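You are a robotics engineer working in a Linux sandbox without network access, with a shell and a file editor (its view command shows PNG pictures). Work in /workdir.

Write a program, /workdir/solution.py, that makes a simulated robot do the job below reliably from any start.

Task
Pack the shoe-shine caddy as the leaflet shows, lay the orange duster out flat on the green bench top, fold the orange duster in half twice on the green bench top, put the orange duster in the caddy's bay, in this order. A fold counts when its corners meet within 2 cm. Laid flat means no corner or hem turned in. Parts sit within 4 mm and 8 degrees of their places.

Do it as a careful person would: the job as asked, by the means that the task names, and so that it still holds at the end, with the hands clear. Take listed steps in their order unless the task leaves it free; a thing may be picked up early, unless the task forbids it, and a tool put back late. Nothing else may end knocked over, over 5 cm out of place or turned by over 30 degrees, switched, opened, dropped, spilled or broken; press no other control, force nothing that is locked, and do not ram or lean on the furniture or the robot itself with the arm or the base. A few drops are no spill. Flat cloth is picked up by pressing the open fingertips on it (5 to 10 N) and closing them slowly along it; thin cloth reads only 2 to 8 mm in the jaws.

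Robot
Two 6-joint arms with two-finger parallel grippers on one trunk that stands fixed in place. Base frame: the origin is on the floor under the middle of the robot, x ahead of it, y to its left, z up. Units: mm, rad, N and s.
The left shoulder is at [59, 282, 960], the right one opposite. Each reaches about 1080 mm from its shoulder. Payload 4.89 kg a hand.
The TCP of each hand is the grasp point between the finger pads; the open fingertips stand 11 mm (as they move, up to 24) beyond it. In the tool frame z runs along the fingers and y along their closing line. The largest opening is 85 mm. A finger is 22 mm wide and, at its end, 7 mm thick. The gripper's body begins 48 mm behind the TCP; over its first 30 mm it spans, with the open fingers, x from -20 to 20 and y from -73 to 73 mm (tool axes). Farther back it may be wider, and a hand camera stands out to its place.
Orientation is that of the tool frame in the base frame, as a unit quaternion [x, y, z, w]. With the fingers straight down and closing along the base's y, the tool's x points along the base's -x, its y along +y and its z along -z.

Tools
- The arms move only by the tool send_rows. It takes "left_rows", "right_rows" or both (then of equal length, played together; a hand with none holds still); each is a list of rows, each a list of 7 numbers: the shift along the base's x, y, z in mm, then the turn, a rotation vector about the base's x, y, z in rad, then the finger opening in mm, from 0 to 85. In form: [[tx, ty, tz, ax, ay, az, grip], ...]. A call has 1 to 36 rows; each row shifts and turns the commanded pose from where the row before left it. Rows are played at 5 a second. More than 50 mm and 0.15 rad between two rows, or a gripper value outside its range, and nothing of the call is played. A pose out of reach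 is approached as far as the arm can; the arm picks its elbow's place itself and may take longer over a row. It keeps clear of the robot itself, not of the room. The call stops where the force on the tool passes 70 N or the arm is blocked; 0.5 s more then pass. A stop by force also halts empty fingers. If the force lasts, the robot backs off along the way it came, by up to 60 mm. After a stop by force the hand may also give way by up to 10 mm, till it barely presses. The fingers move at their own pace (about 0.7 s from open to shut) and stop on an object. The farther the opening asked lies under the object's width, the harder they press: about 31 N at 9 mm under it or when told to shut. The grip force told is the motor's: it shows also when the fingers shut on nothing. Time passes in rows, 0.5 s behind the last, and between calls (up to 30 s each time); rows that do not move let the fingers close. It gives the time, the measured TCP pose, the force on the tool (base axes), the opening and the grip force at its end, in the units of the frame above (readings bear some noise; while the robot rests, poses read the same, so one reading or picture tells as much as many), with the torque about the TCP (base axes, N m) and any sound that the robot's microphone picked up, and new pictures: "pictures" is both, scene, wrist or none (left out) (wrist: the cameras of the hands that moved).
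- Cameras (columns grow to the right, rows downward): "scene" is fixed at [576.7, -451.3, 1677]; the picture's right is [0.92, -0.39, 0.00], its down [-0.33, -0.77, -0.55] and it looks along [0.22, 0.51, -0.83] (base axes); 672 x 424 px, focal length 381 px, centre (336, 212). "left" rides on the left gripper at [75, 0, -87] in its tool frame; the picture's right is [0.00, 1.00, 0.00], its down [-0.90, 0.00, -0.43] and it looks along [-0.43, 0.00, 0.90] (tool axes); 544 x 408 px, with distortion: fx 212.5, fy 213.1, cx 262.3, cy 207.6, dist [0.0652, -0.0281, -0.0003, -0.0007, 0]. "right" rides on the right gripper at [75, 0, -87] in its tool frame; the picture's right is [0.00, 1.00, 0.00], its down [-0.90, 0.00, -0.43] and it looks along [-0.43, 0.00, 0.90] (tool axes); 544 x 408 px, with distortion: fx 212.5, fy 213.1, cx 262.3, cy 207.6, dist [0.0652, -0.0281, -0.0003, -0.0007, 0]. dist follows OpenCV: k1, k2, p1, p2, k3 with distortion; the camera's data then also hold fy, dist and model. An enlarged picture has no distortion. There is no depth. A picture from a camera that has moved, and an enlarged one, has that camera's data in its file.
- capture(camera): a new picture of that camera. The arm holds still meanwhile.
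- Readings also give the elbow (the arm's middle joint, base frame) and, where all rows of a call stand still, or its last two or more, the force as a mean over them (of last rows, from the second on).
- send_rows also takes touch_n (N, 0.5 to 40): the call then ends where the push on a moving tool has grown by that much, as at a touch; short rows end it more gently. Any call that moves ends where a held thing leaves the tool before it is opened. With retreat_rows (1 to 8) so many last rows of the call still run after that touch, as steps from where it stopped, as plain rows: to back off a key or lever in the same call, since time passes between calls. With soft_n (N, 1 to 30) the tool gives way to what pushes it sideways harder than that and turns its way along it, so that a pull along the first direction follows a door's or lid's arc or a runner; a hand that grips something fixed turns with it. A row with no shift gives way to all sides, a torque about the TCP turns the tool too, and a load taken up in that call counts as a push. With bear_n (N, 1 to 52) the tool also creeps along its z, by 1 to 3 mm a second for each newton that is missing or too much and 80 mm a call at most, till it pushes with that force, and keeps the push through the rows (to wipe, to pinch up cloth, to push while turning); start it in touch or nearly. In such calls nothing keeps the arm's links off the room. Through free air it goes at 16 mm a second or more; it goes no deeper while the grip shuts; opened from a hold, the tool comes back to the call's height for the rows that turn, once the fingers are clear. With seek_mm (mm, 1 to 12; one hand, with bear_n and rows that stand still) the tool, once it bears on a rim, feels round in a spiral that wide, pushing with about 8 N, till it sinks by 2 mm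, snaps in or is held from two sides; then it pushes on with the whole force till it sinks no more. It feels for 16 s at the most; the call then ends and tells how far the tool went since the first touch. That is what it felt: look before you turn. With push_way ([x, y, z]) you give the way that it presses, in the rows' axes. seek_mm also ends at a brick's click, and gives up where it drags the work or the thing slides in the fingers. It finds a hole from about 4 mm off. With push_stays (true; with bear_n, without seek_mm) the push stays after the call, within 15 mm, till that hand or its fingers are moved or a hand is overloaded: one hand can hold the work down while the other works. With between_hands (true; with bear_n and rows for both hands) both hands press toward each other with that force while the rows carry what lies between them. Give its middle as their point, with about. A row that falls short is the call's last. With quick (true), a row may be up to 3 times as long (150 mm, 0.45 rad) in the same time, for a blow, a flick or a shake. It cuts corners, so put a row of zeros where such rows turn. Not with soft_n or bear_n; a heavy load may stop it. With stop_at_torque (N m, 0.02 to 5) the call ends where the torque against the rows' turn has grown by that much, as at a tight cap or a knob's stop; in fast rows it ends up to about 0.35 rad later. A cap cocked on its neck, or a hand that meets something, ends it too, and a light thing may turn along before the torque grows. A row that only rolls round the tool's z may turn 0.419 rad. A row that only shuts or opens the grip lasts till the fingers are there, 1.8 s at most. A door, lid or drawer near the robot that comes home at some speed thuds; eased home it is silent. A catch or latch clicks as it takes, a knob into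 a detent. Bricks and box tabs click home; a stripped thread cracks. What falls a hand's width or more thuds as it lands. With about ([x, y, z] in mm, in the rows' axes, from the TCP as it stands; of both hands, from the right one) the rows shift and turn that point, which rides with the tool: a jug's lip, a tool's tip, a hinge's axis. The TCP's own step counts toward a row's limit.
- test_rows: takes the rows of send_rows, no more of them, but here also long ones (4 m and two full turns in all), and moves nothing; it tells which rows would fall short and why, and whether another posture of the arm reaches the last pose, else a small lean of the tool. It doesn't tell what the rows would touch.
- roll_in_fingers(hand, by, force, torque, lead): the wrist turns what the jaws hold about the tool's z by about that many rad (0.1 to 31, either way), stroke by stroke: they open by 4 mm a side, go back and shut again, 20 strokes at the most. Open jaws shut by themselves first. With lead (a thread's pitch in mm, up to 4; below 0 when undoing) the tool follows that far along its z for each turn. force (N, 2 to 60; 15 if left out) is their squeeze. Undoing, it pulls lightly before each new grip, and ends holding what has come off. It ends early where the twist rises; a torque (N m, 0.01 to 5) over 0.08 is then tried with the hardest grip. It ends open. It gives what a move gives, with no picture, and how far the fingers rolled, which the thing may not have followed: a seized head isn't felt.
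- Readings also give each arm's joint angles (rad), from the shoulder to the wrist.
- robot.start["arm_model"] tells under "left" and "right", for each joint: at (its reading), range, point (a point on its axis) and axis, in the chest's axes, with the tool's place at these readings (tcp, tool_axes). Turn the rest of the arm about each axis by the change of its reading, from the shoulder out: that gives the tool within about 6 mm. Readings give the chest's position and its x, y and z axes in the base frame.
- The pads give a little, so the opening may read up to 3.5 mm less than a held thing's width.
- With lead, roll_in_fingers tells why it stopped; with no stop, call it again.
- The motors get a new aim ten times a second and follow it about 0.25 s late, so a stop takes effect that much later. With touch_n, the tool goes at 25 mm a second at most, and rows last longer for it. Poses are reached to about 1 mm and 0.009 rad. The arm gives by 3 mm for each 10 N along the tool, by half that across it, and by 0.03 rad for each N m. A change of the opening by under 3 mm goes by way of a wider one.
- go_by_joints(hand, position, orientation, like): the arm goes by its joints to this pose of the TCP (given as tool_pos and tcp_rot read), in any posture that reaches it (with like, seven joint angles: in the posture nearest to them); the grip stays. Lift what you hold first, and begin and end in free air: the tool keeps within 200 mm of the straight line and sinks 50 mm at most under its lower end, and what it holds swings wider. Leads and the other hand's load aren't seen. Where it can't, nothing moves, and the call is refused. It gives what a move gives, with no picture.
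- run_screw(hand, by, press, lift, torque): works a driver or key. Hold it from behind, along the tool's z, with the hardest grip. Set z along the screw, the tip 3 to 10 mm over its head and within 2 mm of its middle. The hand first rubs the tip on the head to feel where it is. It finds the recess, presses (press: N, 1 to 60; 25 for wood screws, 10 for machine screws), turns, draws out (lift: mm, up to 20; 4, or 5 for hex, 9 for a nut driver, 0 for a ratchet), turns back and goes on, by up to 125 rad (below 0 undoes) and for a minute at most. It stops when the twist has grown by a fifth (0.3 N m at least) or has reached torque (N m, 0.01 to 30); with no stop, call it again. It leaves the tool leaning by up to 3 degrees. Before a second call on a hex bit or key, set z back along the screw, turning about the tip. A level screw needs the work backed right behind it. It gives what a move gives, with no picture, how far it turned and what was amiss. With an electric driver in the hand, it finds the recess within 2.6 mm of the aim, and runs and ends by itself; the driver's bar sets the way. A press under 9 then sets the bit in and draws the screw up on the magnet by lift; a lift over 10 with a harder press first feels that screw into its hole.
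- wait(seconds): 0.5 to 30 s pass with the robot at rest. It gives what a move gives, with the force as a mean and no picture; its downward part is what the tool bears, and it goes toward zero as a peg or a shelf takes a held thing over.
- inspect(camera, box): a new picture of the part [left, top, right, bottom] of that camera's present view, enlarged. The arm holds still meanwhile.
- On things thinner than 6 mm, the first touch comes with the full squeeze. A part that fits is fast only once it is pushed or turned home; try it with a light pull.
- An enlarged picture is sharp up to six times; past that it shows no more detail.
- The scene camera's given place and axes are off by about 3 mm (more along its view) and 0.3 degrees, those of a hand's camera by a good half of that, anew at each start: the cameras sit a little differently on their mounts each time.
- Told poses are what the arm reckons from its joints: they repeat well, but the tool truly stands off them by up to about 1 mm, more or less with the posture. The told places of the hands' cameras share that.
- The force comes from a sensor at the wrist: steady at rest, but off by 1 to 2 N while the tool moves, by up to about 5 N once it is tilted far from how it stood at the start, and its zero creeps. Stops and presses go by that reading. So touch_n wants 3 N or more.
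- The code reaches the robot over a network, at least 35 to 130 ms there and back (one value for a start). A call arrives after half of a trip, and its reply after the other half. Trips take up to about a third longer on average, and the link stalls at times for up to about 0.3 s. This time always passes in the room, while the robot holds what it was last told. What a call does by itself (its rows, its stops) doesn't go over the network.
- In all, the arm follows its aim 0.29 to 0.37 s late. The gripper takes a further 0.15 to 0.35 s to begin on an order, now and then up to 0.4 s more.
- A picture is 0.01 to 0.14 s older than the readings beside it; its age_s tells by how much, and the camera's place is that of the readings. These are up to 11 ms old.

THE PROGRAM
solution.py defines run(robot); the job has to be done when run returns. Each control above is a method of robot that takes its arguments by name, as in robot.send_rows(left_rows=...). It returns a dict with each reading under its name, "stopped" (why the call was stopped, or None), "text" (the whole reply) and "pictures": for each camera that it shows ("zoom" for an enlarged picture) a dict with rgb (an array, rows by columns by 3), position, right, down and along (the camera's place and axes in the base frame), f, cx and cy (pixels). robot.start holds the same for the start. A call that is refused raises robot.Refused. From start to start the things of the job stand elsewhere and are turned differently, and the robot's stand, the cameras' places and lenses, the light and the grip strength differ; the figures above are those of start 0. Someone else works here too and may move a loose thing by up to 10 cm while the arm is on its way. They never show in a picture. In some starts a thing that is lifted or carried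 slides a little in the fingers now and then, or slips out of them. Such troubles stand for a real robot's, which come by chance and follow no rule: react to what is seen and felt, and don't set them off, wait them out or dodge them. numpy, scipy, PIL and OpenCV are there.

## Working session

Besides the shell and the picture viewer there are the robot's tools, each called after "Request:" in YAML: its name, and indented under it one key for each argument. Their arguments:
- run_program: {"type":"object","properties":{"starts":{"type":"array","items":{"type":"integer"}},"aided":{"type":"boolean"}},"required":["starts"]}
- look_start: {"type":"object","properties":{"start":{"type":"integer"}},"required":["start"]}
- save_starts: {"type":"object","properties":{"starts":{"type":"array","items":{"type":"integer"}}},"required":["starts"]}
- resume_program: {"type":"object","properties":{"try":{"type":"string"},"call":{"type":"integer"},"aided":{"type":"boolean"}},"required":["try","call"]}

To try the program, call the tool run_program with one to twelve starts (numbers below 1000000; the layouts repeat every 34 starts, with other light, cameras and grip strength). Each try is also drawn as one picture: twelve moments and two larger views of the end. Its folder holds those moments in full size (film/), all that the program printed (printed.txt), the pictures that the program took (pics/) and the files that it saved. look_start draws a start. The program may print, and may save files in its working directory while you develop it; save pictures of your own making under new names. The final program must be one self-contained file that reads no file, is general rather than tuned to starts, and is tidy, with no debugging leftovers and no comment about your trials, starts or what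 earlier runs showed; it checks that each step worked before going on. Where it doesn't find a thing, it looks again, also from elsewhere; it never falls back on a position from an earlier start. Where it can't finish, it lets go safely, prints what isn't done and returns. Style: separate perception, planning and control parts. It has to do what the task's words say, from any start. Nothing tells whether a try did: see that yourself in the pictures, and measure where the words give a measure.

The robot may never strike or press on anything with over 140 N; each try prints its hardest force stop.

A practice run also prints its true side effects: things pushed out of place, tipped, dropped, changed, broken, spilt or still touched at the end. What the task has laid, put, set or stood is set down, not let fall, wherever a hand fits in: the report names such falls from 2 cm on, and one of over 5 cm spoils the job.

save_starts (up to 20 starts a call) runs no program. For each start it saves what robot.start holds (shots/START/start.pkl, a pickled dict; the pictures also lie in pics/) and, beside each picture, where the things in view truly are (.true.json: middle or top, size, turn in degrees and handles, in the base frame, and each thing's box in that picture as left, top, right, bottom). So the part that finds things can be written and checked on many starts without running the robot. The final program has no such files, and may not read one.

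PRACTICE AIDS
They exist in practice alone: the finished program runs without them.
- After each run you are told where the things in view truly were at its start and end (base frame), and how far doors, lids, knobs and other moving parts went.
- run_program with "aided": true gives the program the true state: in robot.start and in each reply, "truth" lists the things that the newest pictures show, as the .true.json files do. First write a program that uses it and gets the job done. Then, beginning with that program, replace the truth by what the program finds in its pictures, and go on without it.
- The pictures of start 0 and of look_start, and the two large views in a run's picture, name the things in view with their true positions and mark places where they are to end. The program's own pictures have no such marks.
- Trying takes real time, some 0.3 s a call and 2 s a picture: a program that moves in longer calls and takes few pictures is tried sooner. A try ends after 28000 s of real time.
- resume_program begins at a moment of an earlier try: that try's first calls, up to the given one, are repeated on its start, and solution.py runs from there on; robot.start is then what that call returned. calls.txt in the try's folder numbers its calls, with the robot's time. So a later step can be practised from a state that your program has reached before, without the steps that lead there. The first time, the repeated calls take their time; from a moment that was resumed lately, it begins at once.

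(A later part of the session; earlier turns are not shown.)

```bash
cd /workdir; cat src/a_head.py src/b_geom.py src/b_shapes.py src/c1_see.py
```

```text
"""Pack the shoe-shine caddy, spread the duster, fold it twice and put it in the bay.

Layout of this file: known shapes, geometry, perception, planning, control, the job.
Lengths are in mm, angles in rad, all in the robot's base frame unless said otherwise.
"""
import itertools
from dataclasses import dataclass, field, replace
from functools import cached_property, lru_cache, partial

import cv2
import numpy as np
from scipy import ndimage, optimize
from scipy.spatial.transform import Rotation

HANDS = ("left", "right")
UP = np.array([0.0, 0.0, 1.0])
DOWN = [0, 0, -1]
BENCH_Z = 740.0


# ======================================================================================
# Geometry
# ======================================================================================

FINGERS_DOWN = np.diag([-1.0, 1.0, -1.0, 1.0])


def other(hand):
    return HANDS[1 - HANDS.index(hand)]


def unit(v):
    v = np.asarray(v, float)
    return v / max(np.linalg.norm(v), 1e-9)


def heading(angle):
    return np.array([np.cos(angle), np.sin(angle)])


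def angle_of(v):
    return float(np.arctan2(v[1], v[0]))


def left_of(v):
    return np.array([-v[1], v[0]])


def wrap(angle, period=2 * np.pi):
    return (angle + period / 2) % period - period / 2


def at(xy, z):
    return np.array([xy[0], xy[1], z], float)


def turn2(angle):
    c, s = np.cos(angle), np.sin(angle)
    return np.array([[c, -s], [s, c]])


def frame_at(pos=(0, 0, 0), yaw=0.0, turn=(0, 0, 0)):
    """A frame as a 4 x 4 matrix: turned by yaw, then by the rotation vector turn."""
    frame = np.eye(4)
    frame[:2, :2] = turn2(yaw)
    frame[:3, :3] = cv2.Rodrigues(np.array(turn, float))[0] @ frame[:3, :3]
    frame[:3, 3] = pos
    return frame


def out_of(frame, points):
    return np.asarray(points, float) @ frame[:3, :3].T + frame[:3, 3]


def into(frame, points):
    return (np.asarray(points, float) - frame[:3, 3]) @ frame[:3, :3]


def yaw_of(frame):
    return angle_of(frame[:2, 0])


def nudged(frame, x, y, yaw=0.0):
    """The frame shifted along the bench and turned about the vertical through its origin."""
    turned = frame_at(frame[:3, 3] + [x, y, 0], yaw)
    turned[:3, :3] = turned[:3, :3] @ frame[:3, :3]
    return turned


@dataclass(frozen=True)
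class Prism:
    """An upright prism over a rounded rectangle, in the frame of the thing it belongs to."""
    half_length: float
    half_width: float
    low: float
    high: float
    rounding: float = 0.0
    middle: tuple = (0.0, 0.0)

    @staticmethod
    def disc(radius, low, high, middle=(0.0, 0.0)):
        return Prism(radius, radius, low, high, radius, middle)

    @staticmethod
    def box(xs, ys, zs):
        return Prism(np.ptp(xs) / 2, np.ptp(ys) / 2, *zs, 0.0, (np.mean(xs), np.mean(ys)))

    @cached_property
    def core(self):
        return np.array([self.half_length, self.half_width]) - self.rounding

    def rim(self, z):
        count = 32 if self.rounding else 4
        ways = heading((np.arange(count) + 0.5) * 2 * np.pi / count).T
        return np.c_[self.middle + ways * self.rounding + np.sign(ways) * self.core, np.full(count, z)]

    @property
    def corners(self):
        return np.vstack([self.rim(self.low), self.rim(self.high)])

    def side_distance(self, points):
        x, y = (np.abs(points[..., i] - self.middle[i]) - self.core[i] for i in (0, 1))
        return np.hypot(np.maximum(x, 0), np.maximum(y, 0)) + np.minimum(np.maximum(x, y), 0) - self.rounding

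    def distance(self, points):
        side = self.side_distance(points)
        upright = np.maximum(self.low - points[..., 2], points[..., 2] - self.high)
        return (np.hypot(np.maximum(side, 0), np.maximum(upright, 0))
                + np.minimum(np.maximum(side, upright), 0))


@dataclass(frozen=True, eq=False)
class Pose:
    """A pose of the TCP: turned by yaw about the vertical, then leant.

    At yaw 0 the jaws close along y and the camera is on the robot's side. lean is the
    level way in which the fingers point, its length the angle from straight down.
    """
    pos: np.ndarray
    yaw: float = 0.0
    lean: np.ndarray = field(default_factory=lambda: np.zeros(2))

    @cached_property
    def frame(self):
        return frame_at(self.pos, self.yaw, (self.lean[1], -self.lean[0], 0.0)) @ FINGERS_DOWN

    @property
    def rot(self):
        return self.frame[:3, :3]

    @staticmethod
    def from_rot(pos, rot, yaw_near=0.0):
        lean = unit(rot[:2, 2]) * np.arccos(np.clip(-rot[2, 2], -1, 1))
        upright = Rotation.from_rotvec([-lean[1], lean[0], 0.0]).as_matrix() @ rot
        yaw = yaw_near + wrap(angle_of(-upright[:2, 0]) - yaw_near)
        return Pose(np.array(pos, float), yaw, lean)

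    def moved(self, shift):
        return replace(self, pos=self.pos + shift)

    def at_height(self, z):
        return replace(self, pos=at(self.pos, z))

    def toward(self, other, share):
        return Pose(self.pos + share * (other.pos - self.pos),
                    self.yaw + share * (other.yaw - self.yaw),
                    self.lean + share * (other.lean - self.lean))

    def turn_to(self, other):
        """An upper bound of the angle turned on the way to the other pose."""
        return float(np.hypot(other.yaw - self.yaw, np.linalg.norm(other.lean - self.lean)))


class View:
    """A picture with the camera that took it."""

    def __init__(self, picture, mount=np.eye(4)):
        """mount is the camera's true frame within the frame that the picture tells."""
        self.rgb = np.ascontiguousarray(picture["rgb"])
        told = frame_at(picture["position"])
        told[:3, :3] = np.array([picture[k] for k in ("right", "down", "along")]).T
        self.frame = told @ mount
        self.origin, self.axes = self.frame[:3, 3], self.frame[:3, :3].T
        self.hidden = np.zeros(self.rgb.shape[:2], np.uint8)
        self.focal = np.array([picture["f"], picture.get("fy", picture["f"])], float)
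        self.centre = np.array([picture["cx"], picture["cy"]], float) - 0.5
        self.dist = np.array(picture.get("dist", np.zeros(5)), float)
        self.size = np.array(self.rgb.shape[1::-1])

    def project(self, points):
        """Pixels of base-frame points; those out of the lens's field land far outside."""
        local = (np.asarray(points, float) - self.origin) @ self.axes.T
        depth = np.maximum(local[..., 2], 1e-3)
        x, y = local[..., 0] / depth, local[..., 1] / depth
        r2 = np.minimum(x * x + y * y, 2.6)
        k1, k2, p1, p2, k3 = self.dist
        radial = 1 + r2 * (k1 + r2 * (k2 + r2 * k3))
        x, y = np.clip(x, -5, 5), np.clip(y, -5, 5)
        bent = np.stack([x * radial + 2 * p1 * x * y + p2 * (r2 + 2 * x * x),
                         y * radial + 2 * p2 * x * y + p1 * (r2 + 2 * y * y)], -1)
        return bent * self.focal + self.centre

    def on_plane(self, pixels, z):
        """Base-frame points where the pixels' rays meet the level plane at height z."""
        pixels = np.asarray(pixels, float)
        flat = (pixels.reshape(-1, 1, 2) - self.centre) / self.focal
        flat = cv2.undistortPoints(flat, np.eye(3), self.dist).reshape(-1, 2)
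        rays = np.c_[flat, np.ones(len(flat))] @ self.axes
        length = (z - self.origin[2]) / np.minimum(rays[:, 2], -1e-3)
        return (self.origin + rays * length[:, None]).reshape(pixels.shape[:-1] + (3,))

    def sees(self, points, margin=0):
        pixels = self.project(points)
        return np.all((pixels >= margin) & (pixels <= self.size - 1 - margin), -1)

    def cover(self, mask, points):
        """Mark in a mask what the convex body with these corners covers."""
        hull = cv2.convexHull(np.round(self.project(points)).astype(np.int32))
        cv2.fillConvexPoly(mask, hull, 1)
        cv2.polylines(mask, [hull], True, 1, 5)

    def shows(self, points, hidden=None):
        columns, rows = np.moveaxis(np.clip(self.project(points), 0, self.size - 1).astype(int), -1, 0)
        return self.sees(points, 2) & ((self.hidden if hidden is None else hidden)[rows, columns] == 0)

    def sample(self, image, points):
        """The image's values at the pixels of base-frame points, arranged in two axes."""
        pixels = self.project(points).astype(np.float32)
        return cv2.remap(image, pixels[..., 0], pixels[..., 1], cv2.INTER_LINEAR)


class Grid:
    """A level raster over the base frame: rows run along x, columns along y."""

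    def __init__(self, low, high, step):
        self.low, self.step = np.array(low, float), step
        self.shape = tuple(np.ceil((np.array(high) - self.low) / step).astype(int))

    def points(self, z):
        xy = self.place(np.stack(np.indices(self.shape), -1))
        return np.dstack([xy, np.full(self.shape, float(z))])

    def place(self, cells):
        return self.low + np.asarray(cells, float) * self.step

    def cell(self, xy):
        return (np.asarray(xy, float)[..., :2] - self.low) / self.step

    def read(self, image, xy, outside=0.0):
        cells = np.moveaxis(self.cell(xy), -1, 0)
        return ndimage.map_coordinates(image.astype(np.float32), cells, order=1, cval=outside)



# ======================================================================================
# Known shapes and colours
# ======================================================================================

# Brightness, red over green and blue over green: logarithms, counted from the bench's.
COLOURS = {
    "green": (0.0, 0.0, 0.0), "wood": (0.42, 0.32, -0.08), "cream": (0.65, 0.23, 0.15),
    "black": (-1.15, 0.27, 0.17), "brown": (-0.45, 0.82, -0.38), "red": (-0.55, 1.35, 0.14),
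    "blue": (-0.45, -0.12, 0.70), "orange": (-0.05, 0.98, -0.72),
}
# Upright sides are lit by the green bench.
DAUBER_SIDES = {"black": (-1.8, 0.03, 0.0), "brown": (-1.07, 0.7, -0.45), "cream": (0.25, 0.24, 0.0)}


@dataclass(frozen=True)
class Kind:
    """A kind of part. Its frame is in the middle of its foot; the last piece is its top."""
    name: str
    colours: tuple
    size: tuple
    pieces: tuple
    grips: tuple  # heights over the foot that the fingertips may reach down to
    holes: tuple  # in the caddy's frame

    @property
    def cap(self):
        return self.pieces[-1]

    @property
    def round(self):
        return self.cap.half_length == self.cap.half_width

    @property
    def foot(self):
        length, width = np.array(self.size) / 2
        return Prism(length, width, 0.0, self.cap.high, width * self.round)

    @property
    def bulk(self):
        """Prisms that enclose the part, each from the foot up."""
        if self is not DAUBER:
            return [replace(self.foot, high=self.cap.high + 1)]
        return [replace(self.foot, high=self.cap.low + 1), Prism.disc(self.cap.rounding + 0.6, 0, self.cap.high + 1)]

    def width_at(self, grip):
        return 2 * max(piece.half_width for piece in self.bulk if piece.high > grip)


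BRUSH = Kind("buffing brush", ("black", "brown"), (95, 30),
             (Prism(47.3, 15, 0, 17, 1.5), Prism(46.5, 14, 20, 35, 3.5)), (14, 19), ((157, 55), (157, -55)))
POT = Kind("cream pot", ("blue", "red"), (36, 36),
           (Prism.disc(16.5, 0.5, 10), Prism.disc(17.3, 10, 28), Prism.disc(17.7, 35, 46.5)), (22, 33),
           ((102, 86), (102, -86)))
DAUBER = Kind("dauber", ("black", "brown", "cream"), (24, 24),
              (Prism.disc(12, 0, 15), Prism.disc(12, 34, 39), Prism.disc(10.2, 40, 55.3)), (30, 42),
              ((102, 40), (102, 0), (102, -40)))
TIN = Kind("wax tin", ("black", "brown", "cream"), (52, 52),
           (Prism.disc(25.5, 0, 15), Prism.disc(26, 16, 25.5)), (13,), ((35, 72), (35, 0), (35, -72)))
LEAFLET_ORDER = (BRUSH, POT, DAUBER, TIN)

# The caddy's frame is in the middle of its foot, x running from the bay to the holes.
CADDY_FLOOR, CADDY_TOP = 12.0, 22.0
HOLE_PLAY = 1.0
HOLE_BLOCK = Prism.box((-1, 185), (-120, 120), (0, CADDY_TOP))
BAY_BLOCK = Prism.box((-185, -1), (-120, 120), (0, 36))
BAY = Prism.box((-178, -8), (-113, 113), (0, CADDY_FLOOR))
BAY_WALLS = tuple(Prism.box(xs, ys, (0, 36)) for xs, ys in (
    ((-185, -178), (-120, 120)), ((-8, -1), (-120, 120)),
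    ((-185, -1), (-120, -113)), ((-185, -1), (113, 120))))

# The room's frame is at the front right corner of the bench top.
FAR = 3000.0
BENCH_SIZE = np.array([710.0, 1390.0])
BENCH_TOP = Prism.box((-FAR, FAR), (-FAR, FAR), (-FAR, 0))
WALLS = (Prism.box((-FAR, FAR), (-FAR, -130), (0, FAR)), Prism.box((BENCH_SIZE[0], FAR), (-FAR, FAR), (0, FAR)))
WALL_SHELF = Prism.box((-FAR, -265), (-FAR, 12), (640, FAR))
LEAFLET_WIDTH, LEAFLET_SLOPE = 420.0, 0.48

DUSTER_SIDE = 270.0

FINGER_HALF = 11.0


def fingertip(width):
    """How far the fingertips stand beyond the TCP."""
    return float(np.interp(width, (0, 28, 40, 56, 70, 85), (24, 23.5, 22.3, 20, 16.5, 11)))


def finger_pieces(width):
    """The fingers and the palm, in the tool frame."""
    tip, pad = fingertip(width), width / 2
    one_side = ((11, (pad, pad + 7), (tip - 37, tip)), (11, (pad, pad + 14), (tip - 38, tip - 7)),
                (14, (pad + 2, pad + 31), (tip - 57, tip - 38)), (19.5, (8, pad + 12), (-90, tip - 46)),
                (9, (pad + 12, max(pad + 29, 62)), (-92, tip - 57)))
    return [Prism.box((-half, half), side * np.array(ys), zs)
            for half, ys, zs in one_side for side in (-1, 1)] + [Prism.box((-18, 18), (-38, 38), (-100, -44))]


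WRIST_PIECES = (Prism.disc(38, -230, -92), Prism.box((58, 98), (-15, 15), (-124, -78)),
                Prism.box((-58, -33), (-19, 19), (-129, -78)))
# The whole hand more roughly, with z running from the fingers to the wrist.
HAND_BULK = (Prism.box((-14, 14), (-42, 42), (-24, 15)), Prism.box((-20, 20), (-64, 64), (15, 92)),
             Prism.disc(42, 78, 230), Prism.box((-98, 58), (-19, 19), (78, 129)))
TRUNK = (np.eye(4), Prism.box((-200, 130), (-480, 480), (0, 960)))
CAMERA_IN_TOOL = np.array([75.0, 0.0, -87.0])


# ======================================================================================
# Perception: colours and outlines
# ======================================================================================

class Sight(View):
    """A view in which each pixel is weighed against the known colours."""

    @cached_property
    def tones(self):
        """Each pixel in the measures of COLOURS."""
        rgb = cv2.GaussianBlur(self.rgb.astype(np.float32), (0, 0), 0.7)
        red, green, blue = np.moveaxis(rgb, -1, 0)
        bench = (green > 1.1 * red) & (green > 1.06 * blue) & (green > 35)
        base = np.median(rgb[bench], 0) if bench.mean() > 0.01 else np.array([100.0, 125.0, 97.0])
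        logs = np.log(rgb + 8) - np.log(base + 8)
        return np.dstack([logs.mean(2), logs[..., 0] - logs[..., 1], logs[..., 2] - logs[..., 1]]
                         ).astype(np.float32)

    @cached_property
    def likeness(self):
        """For each known colour, how surely each pixel is of it, from 0 to 1."""
        odds = {name: np.exp(-0.5 * colour_misfit(self.tones, name)) for name in COLOURS}
        total = sum(odds.values()) + 1e-3
        return {name: (odd / total).astype(np.float32) for name, odd in odds.items()}


def colour_misfit(tones, name):
    """How ill tones fit a colour that shade may darken and gloss may take part of the way to cream."""
    matt = np.float32(COLOURS[name])
    slack = 0.07 + 0.11 * np.hypot(*matt[1:])
    misfits = []
    for gloss in (0.0,) if name in ("wood", "cream", "orange") else (0.0, 0.25, 0.5):
        light, red, blue = np.moveaxis(tones - matt - gloss * (np.float32(COLOURS["cream"]) - matt), -1, 0)
        misfits.append((light / np.where(light < 0, 0.45, 0.3)) ** 2
                       + (red ** 2 + blue ** 2) / slack ** 2 + 2 * gloss)
    return np.minimum.reduce(misfits)


def colour_map(sights, points, colour):
    """How surely the points are of a colour in every sight that shows them; NaN where none does."""
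    maps = [np.where(sight.shows(points), sight.sample(sight.likeness[colour], points), np.nan)
            for sight in sights]
    return np.fmin.reduce(maps)


def top_map(sights, points, colour):
    """How surely the points lie on something of a colour. Gloss only adds light, so the colour is
    judged in the sight that shows each point darkest."""
    lights = np.array([np.where(sight.shows(points), sight.sample(sight.tones[..., 0], points), np.inf)
                       for sight in sights])
    colours = np.array([colour_map([sight], points, colour) for sight in sights])
    bare = np.fmax.reduce([colour_map([sight], points, "green") for sight in sights])
    return (1 - bare) * np.take_along_axis(colours, lights.argmin(0)[None], 0)[0]


def search_shape(shown, grid, shape, yaws, allowed=True):
    """Where a flat shape best fills a colour map and its surroundings don't: score, place, yaw."""
    reach = int((np.hypot(shape.half_length, shape.half_width) + 6 * grid.step) / grid.step)
    offsets = (np.stack(np.indices((2 * reach + 1,) * 2), -1) - reach) * grid.step
    seen, shown = np.isfinite(shown).astype(np.float32), np.nan_to_num(shown).astype(np.float32)

    def mean_over(kernel):
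        kernel = (kernel / kernel.sum()).astype(np.float32)
        total, share = (cv2.filter2D(image, -1, kernel, borderType=cv2.BORDER_CONSTANT)
                        for image in (shown, seen))
        return total / np.maximum(share, 0.7)

    best = (-1.0, None, 0.0)
    for yaw in yaws:
        beyond = shape.side_distance(offsets @ turn2(yaw)) / grid.step
        score = np.where(allowed, mean_over(beyond < -0.5) - mean_over((beyond > 1) & (beyond < 5)), -1.0)
        cell = np.unravel_index(score.argmax(), score.shape)
        if score[cell] > best[0]:
            best = (float(score[cell]), grid.place(cell), yaw)
    return best


def line_points(view, frame, corners, hidden):
    """Points along the convex outline of some corners, and its outward normals in the picture."""
    pixels = view.project(out_of(frame, corners))
    hull = cv2.convexHull(pixels.astype(np.float32), returnPoints=False)[:, 0]
    ends = np.roll(hull, -1)
    sides = pixels[ends] - pixels[hull]
    lengths = np.linalg.norm(sides, axis=1)
    run = np.r_[0, np.cumsum(lengths)]
    marks = np.arange(0.5, run[-1], max(4.0, run[-1] / 160))
    side = np.searchsorted(run, marks) - 1
    share = ((marks - run[side]) / lengths[side])[:, None]
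    points = corners[hull[side]] * (1 - share) + corners[ends[side]] * share
    normals = sides[side, ::-1] * [1, -1] / lengths[side, None]
    shown = view.shows(out_of(frame, points), hidden)
    return points[shown], normals[shown]


def outline_points(view, frame, pieces, rims=()):
    """What the view should show of a thing's outlines: those of its pieces and of some flat rims."""
    lines = [line_points(view, frame, rim, view.hidden) for rim in rims]
    hidden = view.hidden.copy()
    eye = into(frame, view.origin)
    for piece in sorted(pieces, key=lambda piece: piece.distance(eye)):
        lines.append(line_points(view, frame, piece.corners, hidden))
        view.cover(hidden, out_of(frame, piece.corners))
    return [np.vstack(column) for column in zip(*lines)]


def nearest_edges(view, places, normals, reach):
    """The pixels where the colour changes most, up to reach mm along each normal, and mm a pixel."""
    scale = np.maximum((places - view.origin) @ view.axes[2], 1.0) / view.focal[0]
    steps = np.linspace(-1, 1, 41)
    probes = steps * (reach / scale + 1.0)[:, None]
    pixels = (view.project(places)[:, None] + probes[..., None] * normals[:, None]).astype(np.float32)
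    roots = cv2.GaussianBlur(np.sqrt(view.rgb.astype(np.float32) + 8), (0, 0), 0.9)
    change = np.gradient(cv2.remap(roots, pixels[..., 0], pixels[..., 1], cv2.INTER_CUBIC), axis=1)
    change = ndimage.gaussian_filter1d(change, 1.5, axis=1)
    strength = np.abs(change.mean(2)) + 3 * change.std(2)
    best = (strength * (1 - 0.5 * steps ** 2)).argmax(1)
    return pixels[np.arange(len(best)), best], scale


def fit_outlines(views, frame_for, spread, pieces, rims=(), reaches=(4.0, 2.5, 1.5, 1.5)):
    """Fit a thing's outlines to the views. frame_for(values, view) is its frame for some values,
    which are expected within spread of zero. Gives the values and the share of outline found."""
    values, spread = np.zeros(len(spread)), np.array(spread, float)
    for reach in reaches:
        found = []
        for view in views:
            frame = frame_for(values, view)
            points, normals = outline_points(view, frame, pieces, rims)
            if len(points):
                found.append((view, points, normals, *nearest_edges(view, out_of(frame, points), normals, reach)))
        if sum(len(one[1]) for one in found) < 15:
            return values, 0.0

        def gaps(values):
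            return np.concatenate([np.sum((view.project(out_of(frame_for(values, view), points)) - pixels)
                                          * normals, 1) * scale for view, points, normals, pixels, scale in found])

        def misfits(values):
            gap = gaps(values) / (0.3 * reach)
            return np.r_[0.5 * np.sign(gap) * np.sqrt(np.log1p(gap ** 2)), values / spread]

        values = optimize.least_squares(misfits, values, x_scale=spread, max_nfev=20).x
    return values, float(np.mean(np.abs(gaps(values)) < np.maximum(np.concatenate([one[4] for one in found]), 0.8)))
```

```bash
cd /workdir; cat src/c2_things.py; cat src/d_arm.py
```

```text
# ======================================================================================
# Perception: the bench, the caddy, the leaflet and the parts
# ======================================================================================

@dataclass(eq=False)
class Part:
    kind: Kind
    colour: str
    frame: np.ndarray = None  # None while it is not known where the part is
    hole: tuple = None
    relayed: bool = False
    packed: bool = False

    @property
    def name(self):
        return f"{self.colour} {self.kind.name}"


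@dataclass
class Scene:
    """What is known of the things on the bench."""
    parts: list
    caddy: np.ndarray = None
    bench: np.ndarray = None  # its front right corner
    leaflet: list = field(default_factory=list)

    @property
    def loose(self):
        return [part for part in self.parts if not part.packed]

    @property
    def missing(self):
        return {part for part in self.loose if part.frame is None}

    def on_bench(self, xy, margin=0.0):
        return np.all((xy > self.bench + margin) & (xy < self.bench + BENCH_SIZE - margin), -1)

    def floor_at(self, xy):
        """The height of the bay's floor over the bay, else of the bench."""
        return BENCH_Z + CADDY_FLOOR * (BAY.side_distance(into(self.caddy, at(xy, 0))) < 0)

    def side_of(self, xy):
        """1 to the caddy's left, -1 to its right, 0 in line with it."""
        y = into(self.caddy, at(xy, 0))[1]
        return np.sign(y) * (abs(y) > BAY_BLOCK.half_width)

    def seat(self, part):
        """The frame of a part that sits in its hole."""
        return self.caddy @ frame_at(at(part.hole, CADDY_FLOOR), np.pi / 2)

    def things(self, but=None):
        """What stands on the bench, as frames with prisms."""
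        things = list(self.leaflet)
        if self.caddy is not None:
            things += [(self.caddy, piece) for piece in (HOLE_BLOCK, BAY, *BAY_WALLS)]
        for part in self.parts:
            frame = self.seat(part) if part.packed else part.frame
            if part is not but and frame is not None:
                things += [(frame, piece) for piece in part.kind.bulk]
        return things

    def room(self):
        """The bench, the walls and the shelf; till the bench is found, as near as they can be."""
        if self.bench is None:
            return [(frame_at(BENCH_Z * UP), BENCH_TOP), (frame_at((FAR, -495, BENCH_Z)), WALL_SHELF)]
        return [(frame_at(at(self.bench, BENCH_Z)), piece) for piece in (BENCH_TOP, WALL_SHELF, *WALLS)]


def largest_patch(mask):
    labels, count = ndimage.label(mask)
    return labels == 1 + np.bincount(labels.ravel())[1:].argmax() if count else mask


def green_area(sights, grid):
    """The part of the bench that the sights show, with all that stands on it."""
    maps = [colour_map([sight], grid.points(BENCH_Z), "green") for sight in sights]
    green = largest_patch(ndimage.binary_opening(np.fmax.reduce(maps) > 0.6, iterations=2))
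    area = np.zeros(grid.shape, np.uint8)
    if green.any():
        cv2.fillConvexPoly(area, cv2.convexHull(np.argwhere(green)[:, ::-1].astype(np.int32)), 1)
    return area > 0


def find_bench(sights):
    """The bench's front right corner."""
    grid = Grid((100, -1000), (1500, 1100), 4.0)
    cells = np.argwhere(green_area(sights, grid))
    return grid.place(np.percentile(cells, 0.3, axis=0)) if len(cells) else None


def find_caddy(sight):
    """The caddy's frame and the share of its outlines that the sight bears out, or None."""
    grid = Grid((100, -800), (1400, 900), 5.0)
    wood, green = (colour_map([sight], grid.points(BENCH_Z + CADDY_TOP), colour) for colour in ("wood", "green"))
    whole = Prism(185, 120, 0, 0)
    score, xy, yaw = search_shape(wood - green, grid, whole, np.arange(0, np.pi, np.pi / 36), green_area([sight], grid))
    if score < 0.85:
        return None
    frames = [frame_at(at(xy, BENCH_Z), wrap(yaw + turn)) for turn in (0, np.pi)]
    return fit_caddy([sight], max(frames, key=partial(dots_shown, sight)), (12.0, 8.0, 5.0, 3.0))


def dots_shown(sight, caddy):
    """How much of the tins' and pots' holes is dark, if the caddy stands so."""
    floors = np.array([Prism.disc(7, 0, 0, hole).rim(CADDY_FLOOR) for hole in (*TIN.holes, *POT.holes)])
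    return np.nansum([colour_map([sight], out_of(caddy, floors), colour) for colour in ("black", "brown", "red", "blue")])


def read_dots(sights, scene):
    """Give each part the hole whose floor bears its colour."""
    patch = np.stack(np.indices((5, 5)), -1) * 2.0 - 4.0
    for kind in LEAFLET_ORDER:
        parts = [part for part in scene.parts if part.kind is kind]
        floors = [out_of(scene.caddy, np.dstack([patch + hole, np.full((5, 5), CADDY_FLOOR)]))
                  for hole in kind.holes]
        votes = [[sum(np.nansum(colour_map([sight], floor, part.colour)) for sight in sights)
                  for floor in floors] for part in parts]
        for i, j in zip(*optimize.linear_sum_assignment(votes, maximize=True)):
            parts[i].hole = kind.holes[j]


def find_leaflet(sight, scene):
    """The leaflet and its stand as obstacles, from the line along which it meets the bench."""
    grid = Grid(scene.bench + 10, scene.bench + BENCH_SIZE - 10, 3.0)
    white = largest_patch(ndimage.binary_opening(colour_map([sight], grid.points(BENCH_Z), "cream") > 0.5))
    columns = np.flatnonzero(white.any(0))
    if len(columns) * grid.step < 200:
        return []
    front = grid.place(np.c_[white.argmax(0)[columns], columns])
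    foot = max((front[np.abs((front - a) @ left_of(unit(b - a))) < 4]
                for a, b in itertools.combinations(front[::8], 2)), key=len)
    _, way, _ = fit_line(foot)
    half = max(np.ptp(foot @ way) / 2, LEAFLET_WIDTH - np.ptp(foot @ way) / 2) + 3
    frame = frame_at(at((foot[0] + foot[-1]) / 2, BENCH_Z), angle_of(way) - np.pi / 2)
    return [(frame @ frame_at(turn=(0, LEAFLET_SLOPE, 0)), Prism.box((0, 90), (-half, half), (0, 305))),
            (frame, Prism.box((95, 200), (-half, half), (0, 170)))]


def hole_rims():
    rims = []
    for kind in LEAFLET_ORDER:
        foot = kind.foot
        length, width = foot.half_length + HOLE_PLAY, foot.half_width + HOLE_PLAY
        for hole in kind.holes:
            shape = Prism.disc(width, 0, 0, hole) if kind.round else Prism(width, length, 0, 0, 0, hole)
            rims.append(shape.rim(CADDY_TOP))
    return rims


def fit_caddy(sights, caddy, reaches=(4.0, 2.5, 1.5)):
    values, found = fit_outlines(sights, lambda values, _: nudged(caddy, *values), (8, 8, 0.05),
                                 (HOLE_BLOCK, BAY_BLOCK), hole_rims(), reaches)
    return nudged(caddy, *values), found


def fit_mount(sights, caddy):
    """How a hand's camera truly sits, from several sights of the caddy; also the caddy's frame."""
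    def frame_for(values, sight):
        seen = sight.frame @ frame_at(values[3:6], turn=values[6:])
        return sight.frame @ np.linalg.inv(seen) @ nudged(caddy, *values[:3])

    values, found = fit_outlines(sights, frame_for, (8, 8, 0.05, 2, 2, 3, 0.003, 0.003, 0.003),
                                 (HOLE_BLOCK, BAY_BLOCK), hole_rims(), (6.0, 4.0, 2.5, 1.5, 1.5))
    return frame_at(values[3:6], turn=values[6:]), nudged(caddy, *values[:3]), found


def fit_part(sights, kind, frame):
    values, found = fit_outlines(sights, lambda values, _: nudged(frame, *values),
                                 (6, 6, 1e-4 if kind.round else 0.15), kind.pieces)
    return nudged(frame, *values), found


def side_misfits(sights, frame):
    """How ill each colour of dauber fits the side of the dauber at this frame; None where no side shows."""
    points = out_of(frame, np.array([Prism.disc(9.5, 0, 0).rim(z) for z in range(4, 36, 3)]))
    tones = []
    for sight in sights:
        hidden = sight.hidden.copy()
        sight.cover(hidden, out_of(frame, DAUBER.cap.corners))
        tones += list(sight.sample(sight.tones, points)[sight.shows(points, hidden)])
    if len(tones) < 30:
        return None
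    return {colour: np.linalg.norm((np.median(tones, 0) - side) / (0.5, 0.2, 0.2))
            for colour, side in DAUBER_SIDES.items()}


def find_parts(sights, scene):
    """Look for the loose parts whose place is not known, the large ones first."""
    grid = Grid(scene.bench, scene.bench + BENCH_SIZE, 2.0)

    def find_top(kind, colour):
        points = grid.points(BENCH_Z + kind.cap.high)
        low = grid.points(BENCH_Z + 10)
        free = np.all([piece.distance(into(frame, low)) > 6 for frame, piece in scene.things()] + others, 0)
        shown = top_map(sights, points, colour)
        if kind is TIN:
            shown = np.where(np.isnan(shown), shown, ndimage.grey_closing(np.nan_to_num(shown), 5))
        yaws = [0.0] if kind.round else np.arange(0, np.pi, np.pi / 24)
        score, xy, yaw = search_shape(shown, grid, kind.cap, yaws, free)
        if score < 0.55:
            return None
        near = sorted(sights, key=lambda sight: np.linalg.norm(sight.origin[:2] - xy))[:3]
        frame, _ = fit_part(near, kind, frame_at(at(xy, BENCH_Z), yaw))
        others.append(kind.foot.distance(into(frame, low)) > 6)
        return frame

    others = [scene.on_bench(grid.points(0)[..., :2], 8)]
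    for kind in (BRUSH, TIN, POT):
        for part in scene.loose:
            if part.kind is kind and part.frame is None:
                part.frame = find_top(kind, part.colour)
    daubers = [part for part in scene.loose if part.kind is DAUBER and part.frame is None]
    frames = [frame for frame in (find_top(DAUBER, "wood") for _ in daubers) if frame is not None]
    judged = [(frame, misfits) for frame in frames if (misfits := side_misfits(sights, frame))]
    table = np.reshape([[misfits[part.colour] for part in daubers] for _, misfits in judged], (len(judged), len(daubers)))
    for i, j in zip(*optimize.linear_sum_assignment(table)):
        if table[i, j] < min(judged[i][1].values()) + 1.0:
            daubers[j].frame = judged[i][0]


def top_points(kind, frame):
    shares = np.array([0.15, 0.4, 0.85])[:, None, None]
    return out_of(frame, kind.cap.rim(0) * shares + kind.cap.high * UP)


def top_shown(sight, kind, frame):
    """How much of a part's top hides the bench at this frame; None where the sight does not reach it."""
    bare = colour_map([sight], top_points(kind, frame), "green")
    return 1 - float(np.nanmean(bare)) if np.isfinite(bare).mean() > 0.6 else None


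def fit_held(sight, kind, pose, hold):
    """How a part sits in the jaws now, given as its frame in the tool frame, as hold is."""
    def fit_from(first):
        def slid(values):
            return frame_at(first + values[:3], turn=(0, values[3], 0)) @ hold

        values, found = fit_outlines([sight], lambda values, _: pose.frame @ slid(values),
                                     (2, 0.4, 1, 0.015), kind.pieces, reaches=(3.0, 2.0, 1.5))
        return slid(values), found - 0.004 * np.linalg.norm(first)

    return max((fit_from(np.array([x, 0.0, 0.0])) for x in (0, -3, 3)), key=lambda fit: fit[1])

# ======================================================================================
# Planning: the arms' reach
# ======================================================================================

class Arm:
    """Closed-form kinematics of one arm, in the elbow-up posture that it starts in."""

    def __init__(self, start, hand):
        model = start["arm_model"][hand]
        points = np.array(model["point"]) + np.array(start["chest position"])
        axes = np.array(model["axis"], float)
        self.side = axes[0, 2]
        self.base = points[0]
        across = unit(axes[1]) * self.side

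        def span(a, b):
            step = points[b] - points[a]
            return np.linalg.norm(step - (step @ across) * across)

        self.upper, self.fore, self.wrist_drop = span(1, 3), span(3, 4), 100.0
        self.offset = (points[5] - points[0]) @ across
        tool_z = np.array(model["tool_axes"])[2]
        tcp = np.array(model["tcp"]) + np.array(start["chest position"])
        self.tool = (tcp - points[5]) @ tool_z
        self.limits = np.array(model["range"])[[0, 1, 3, 4, 5, 6]]

    @lru_cache(maxsize=16)
    def solve(self, pose):
        """Joint angles and joint places for a pose, or None where it is out of reach."""
        rot = pose.rot
        wrist = pose.pos - self.tool * rot[:, 2]
        level = (wrist - self.base)[:2] * [1, self.side]
        radius = np.linalg.norm(level)
        if radius < self.offset + 20:
            return None
        pan = angle_of(level) - np.arcsin(self.offset / radius)
        out = np.array([np.cos(pan), self.side * np.sin(pan), 0.0])
        across = np.array([-np.sin(pan), self.side * np.cos(pan), 0.0])
        pitch = np.arctan2(-rot[:, 2] @ out, -rot[2, 2])
        link = np.cos(pitch) * out - np.sin(pitch) * UP
        knuckle = wrist - self.wrist_drop * link
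        ahead, height = (knuckle - self.base) @ out, knuckle[2] - self.base[2]
        reach = np.hypot(ahead, height)
        cosine = (reach ** 2 - self.upper ** 2 - self.fore ** 2) / (2 * self.upper * self.fore)
        if abs(cosine) > 1:
            return None
        elbow = np.arccos(cosine)
        lift = np.arctan2(ahead, height) - np.arctan2(self.fore * np.sin(elbow),
                                                      self.upper + self.fore * cosine)
        roll = self.side * np.arctan2(np.cross(-link, rot[:, 0]) @ rot[:, 2], -link @ rot[:, 0])
        unleant = pan - self.side * pose.yaw
        joints = np.array([pan, lift, elbow, lift + elbow - pitch,
                           np.arccos(np.clip(rot[:, 2] @ across, -1, 1)),
                           unleant + wrap(roll - unleant)])
        bend = self.base + self.upper * (np.sin(lift) * out + np.cos(lift) * UP)
        places = [self.base + self.offset * across, bend + self.offset * across, bend,
                  knuckle - self.offset * across, knuckle, wrist]
        return joints, np.array(places)

    def reaches(self, pose):
        solved = self.solve(pose)
        if solved is None:
            return False
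        spare = np.array([0.05, 0.05, 0.0, 0.05, 0.2, 0.05])
        joints = solved[0]
        within = (joints > self.limits[:, 0] + spare) & (joints < self.limits[:, 1] - spare)
        return bool(within.all() and 0.28 < joints[2] < self.limits[2, 1] - 0.12)

    def pose_from(self, reading, hand):
        """The TCP's pose in a reading, its yaw counted the way the last joint is wound."""
        joints = reading[hand + "_joint angles"]
        rot = Rotation.from_quat(reading[hand + "_tcp_rot"]).as_matrix()
        return Pose.from_rot(reading[hand + "_tool_pos"], rot, self.side * (joints[0] - joints[6]))
```

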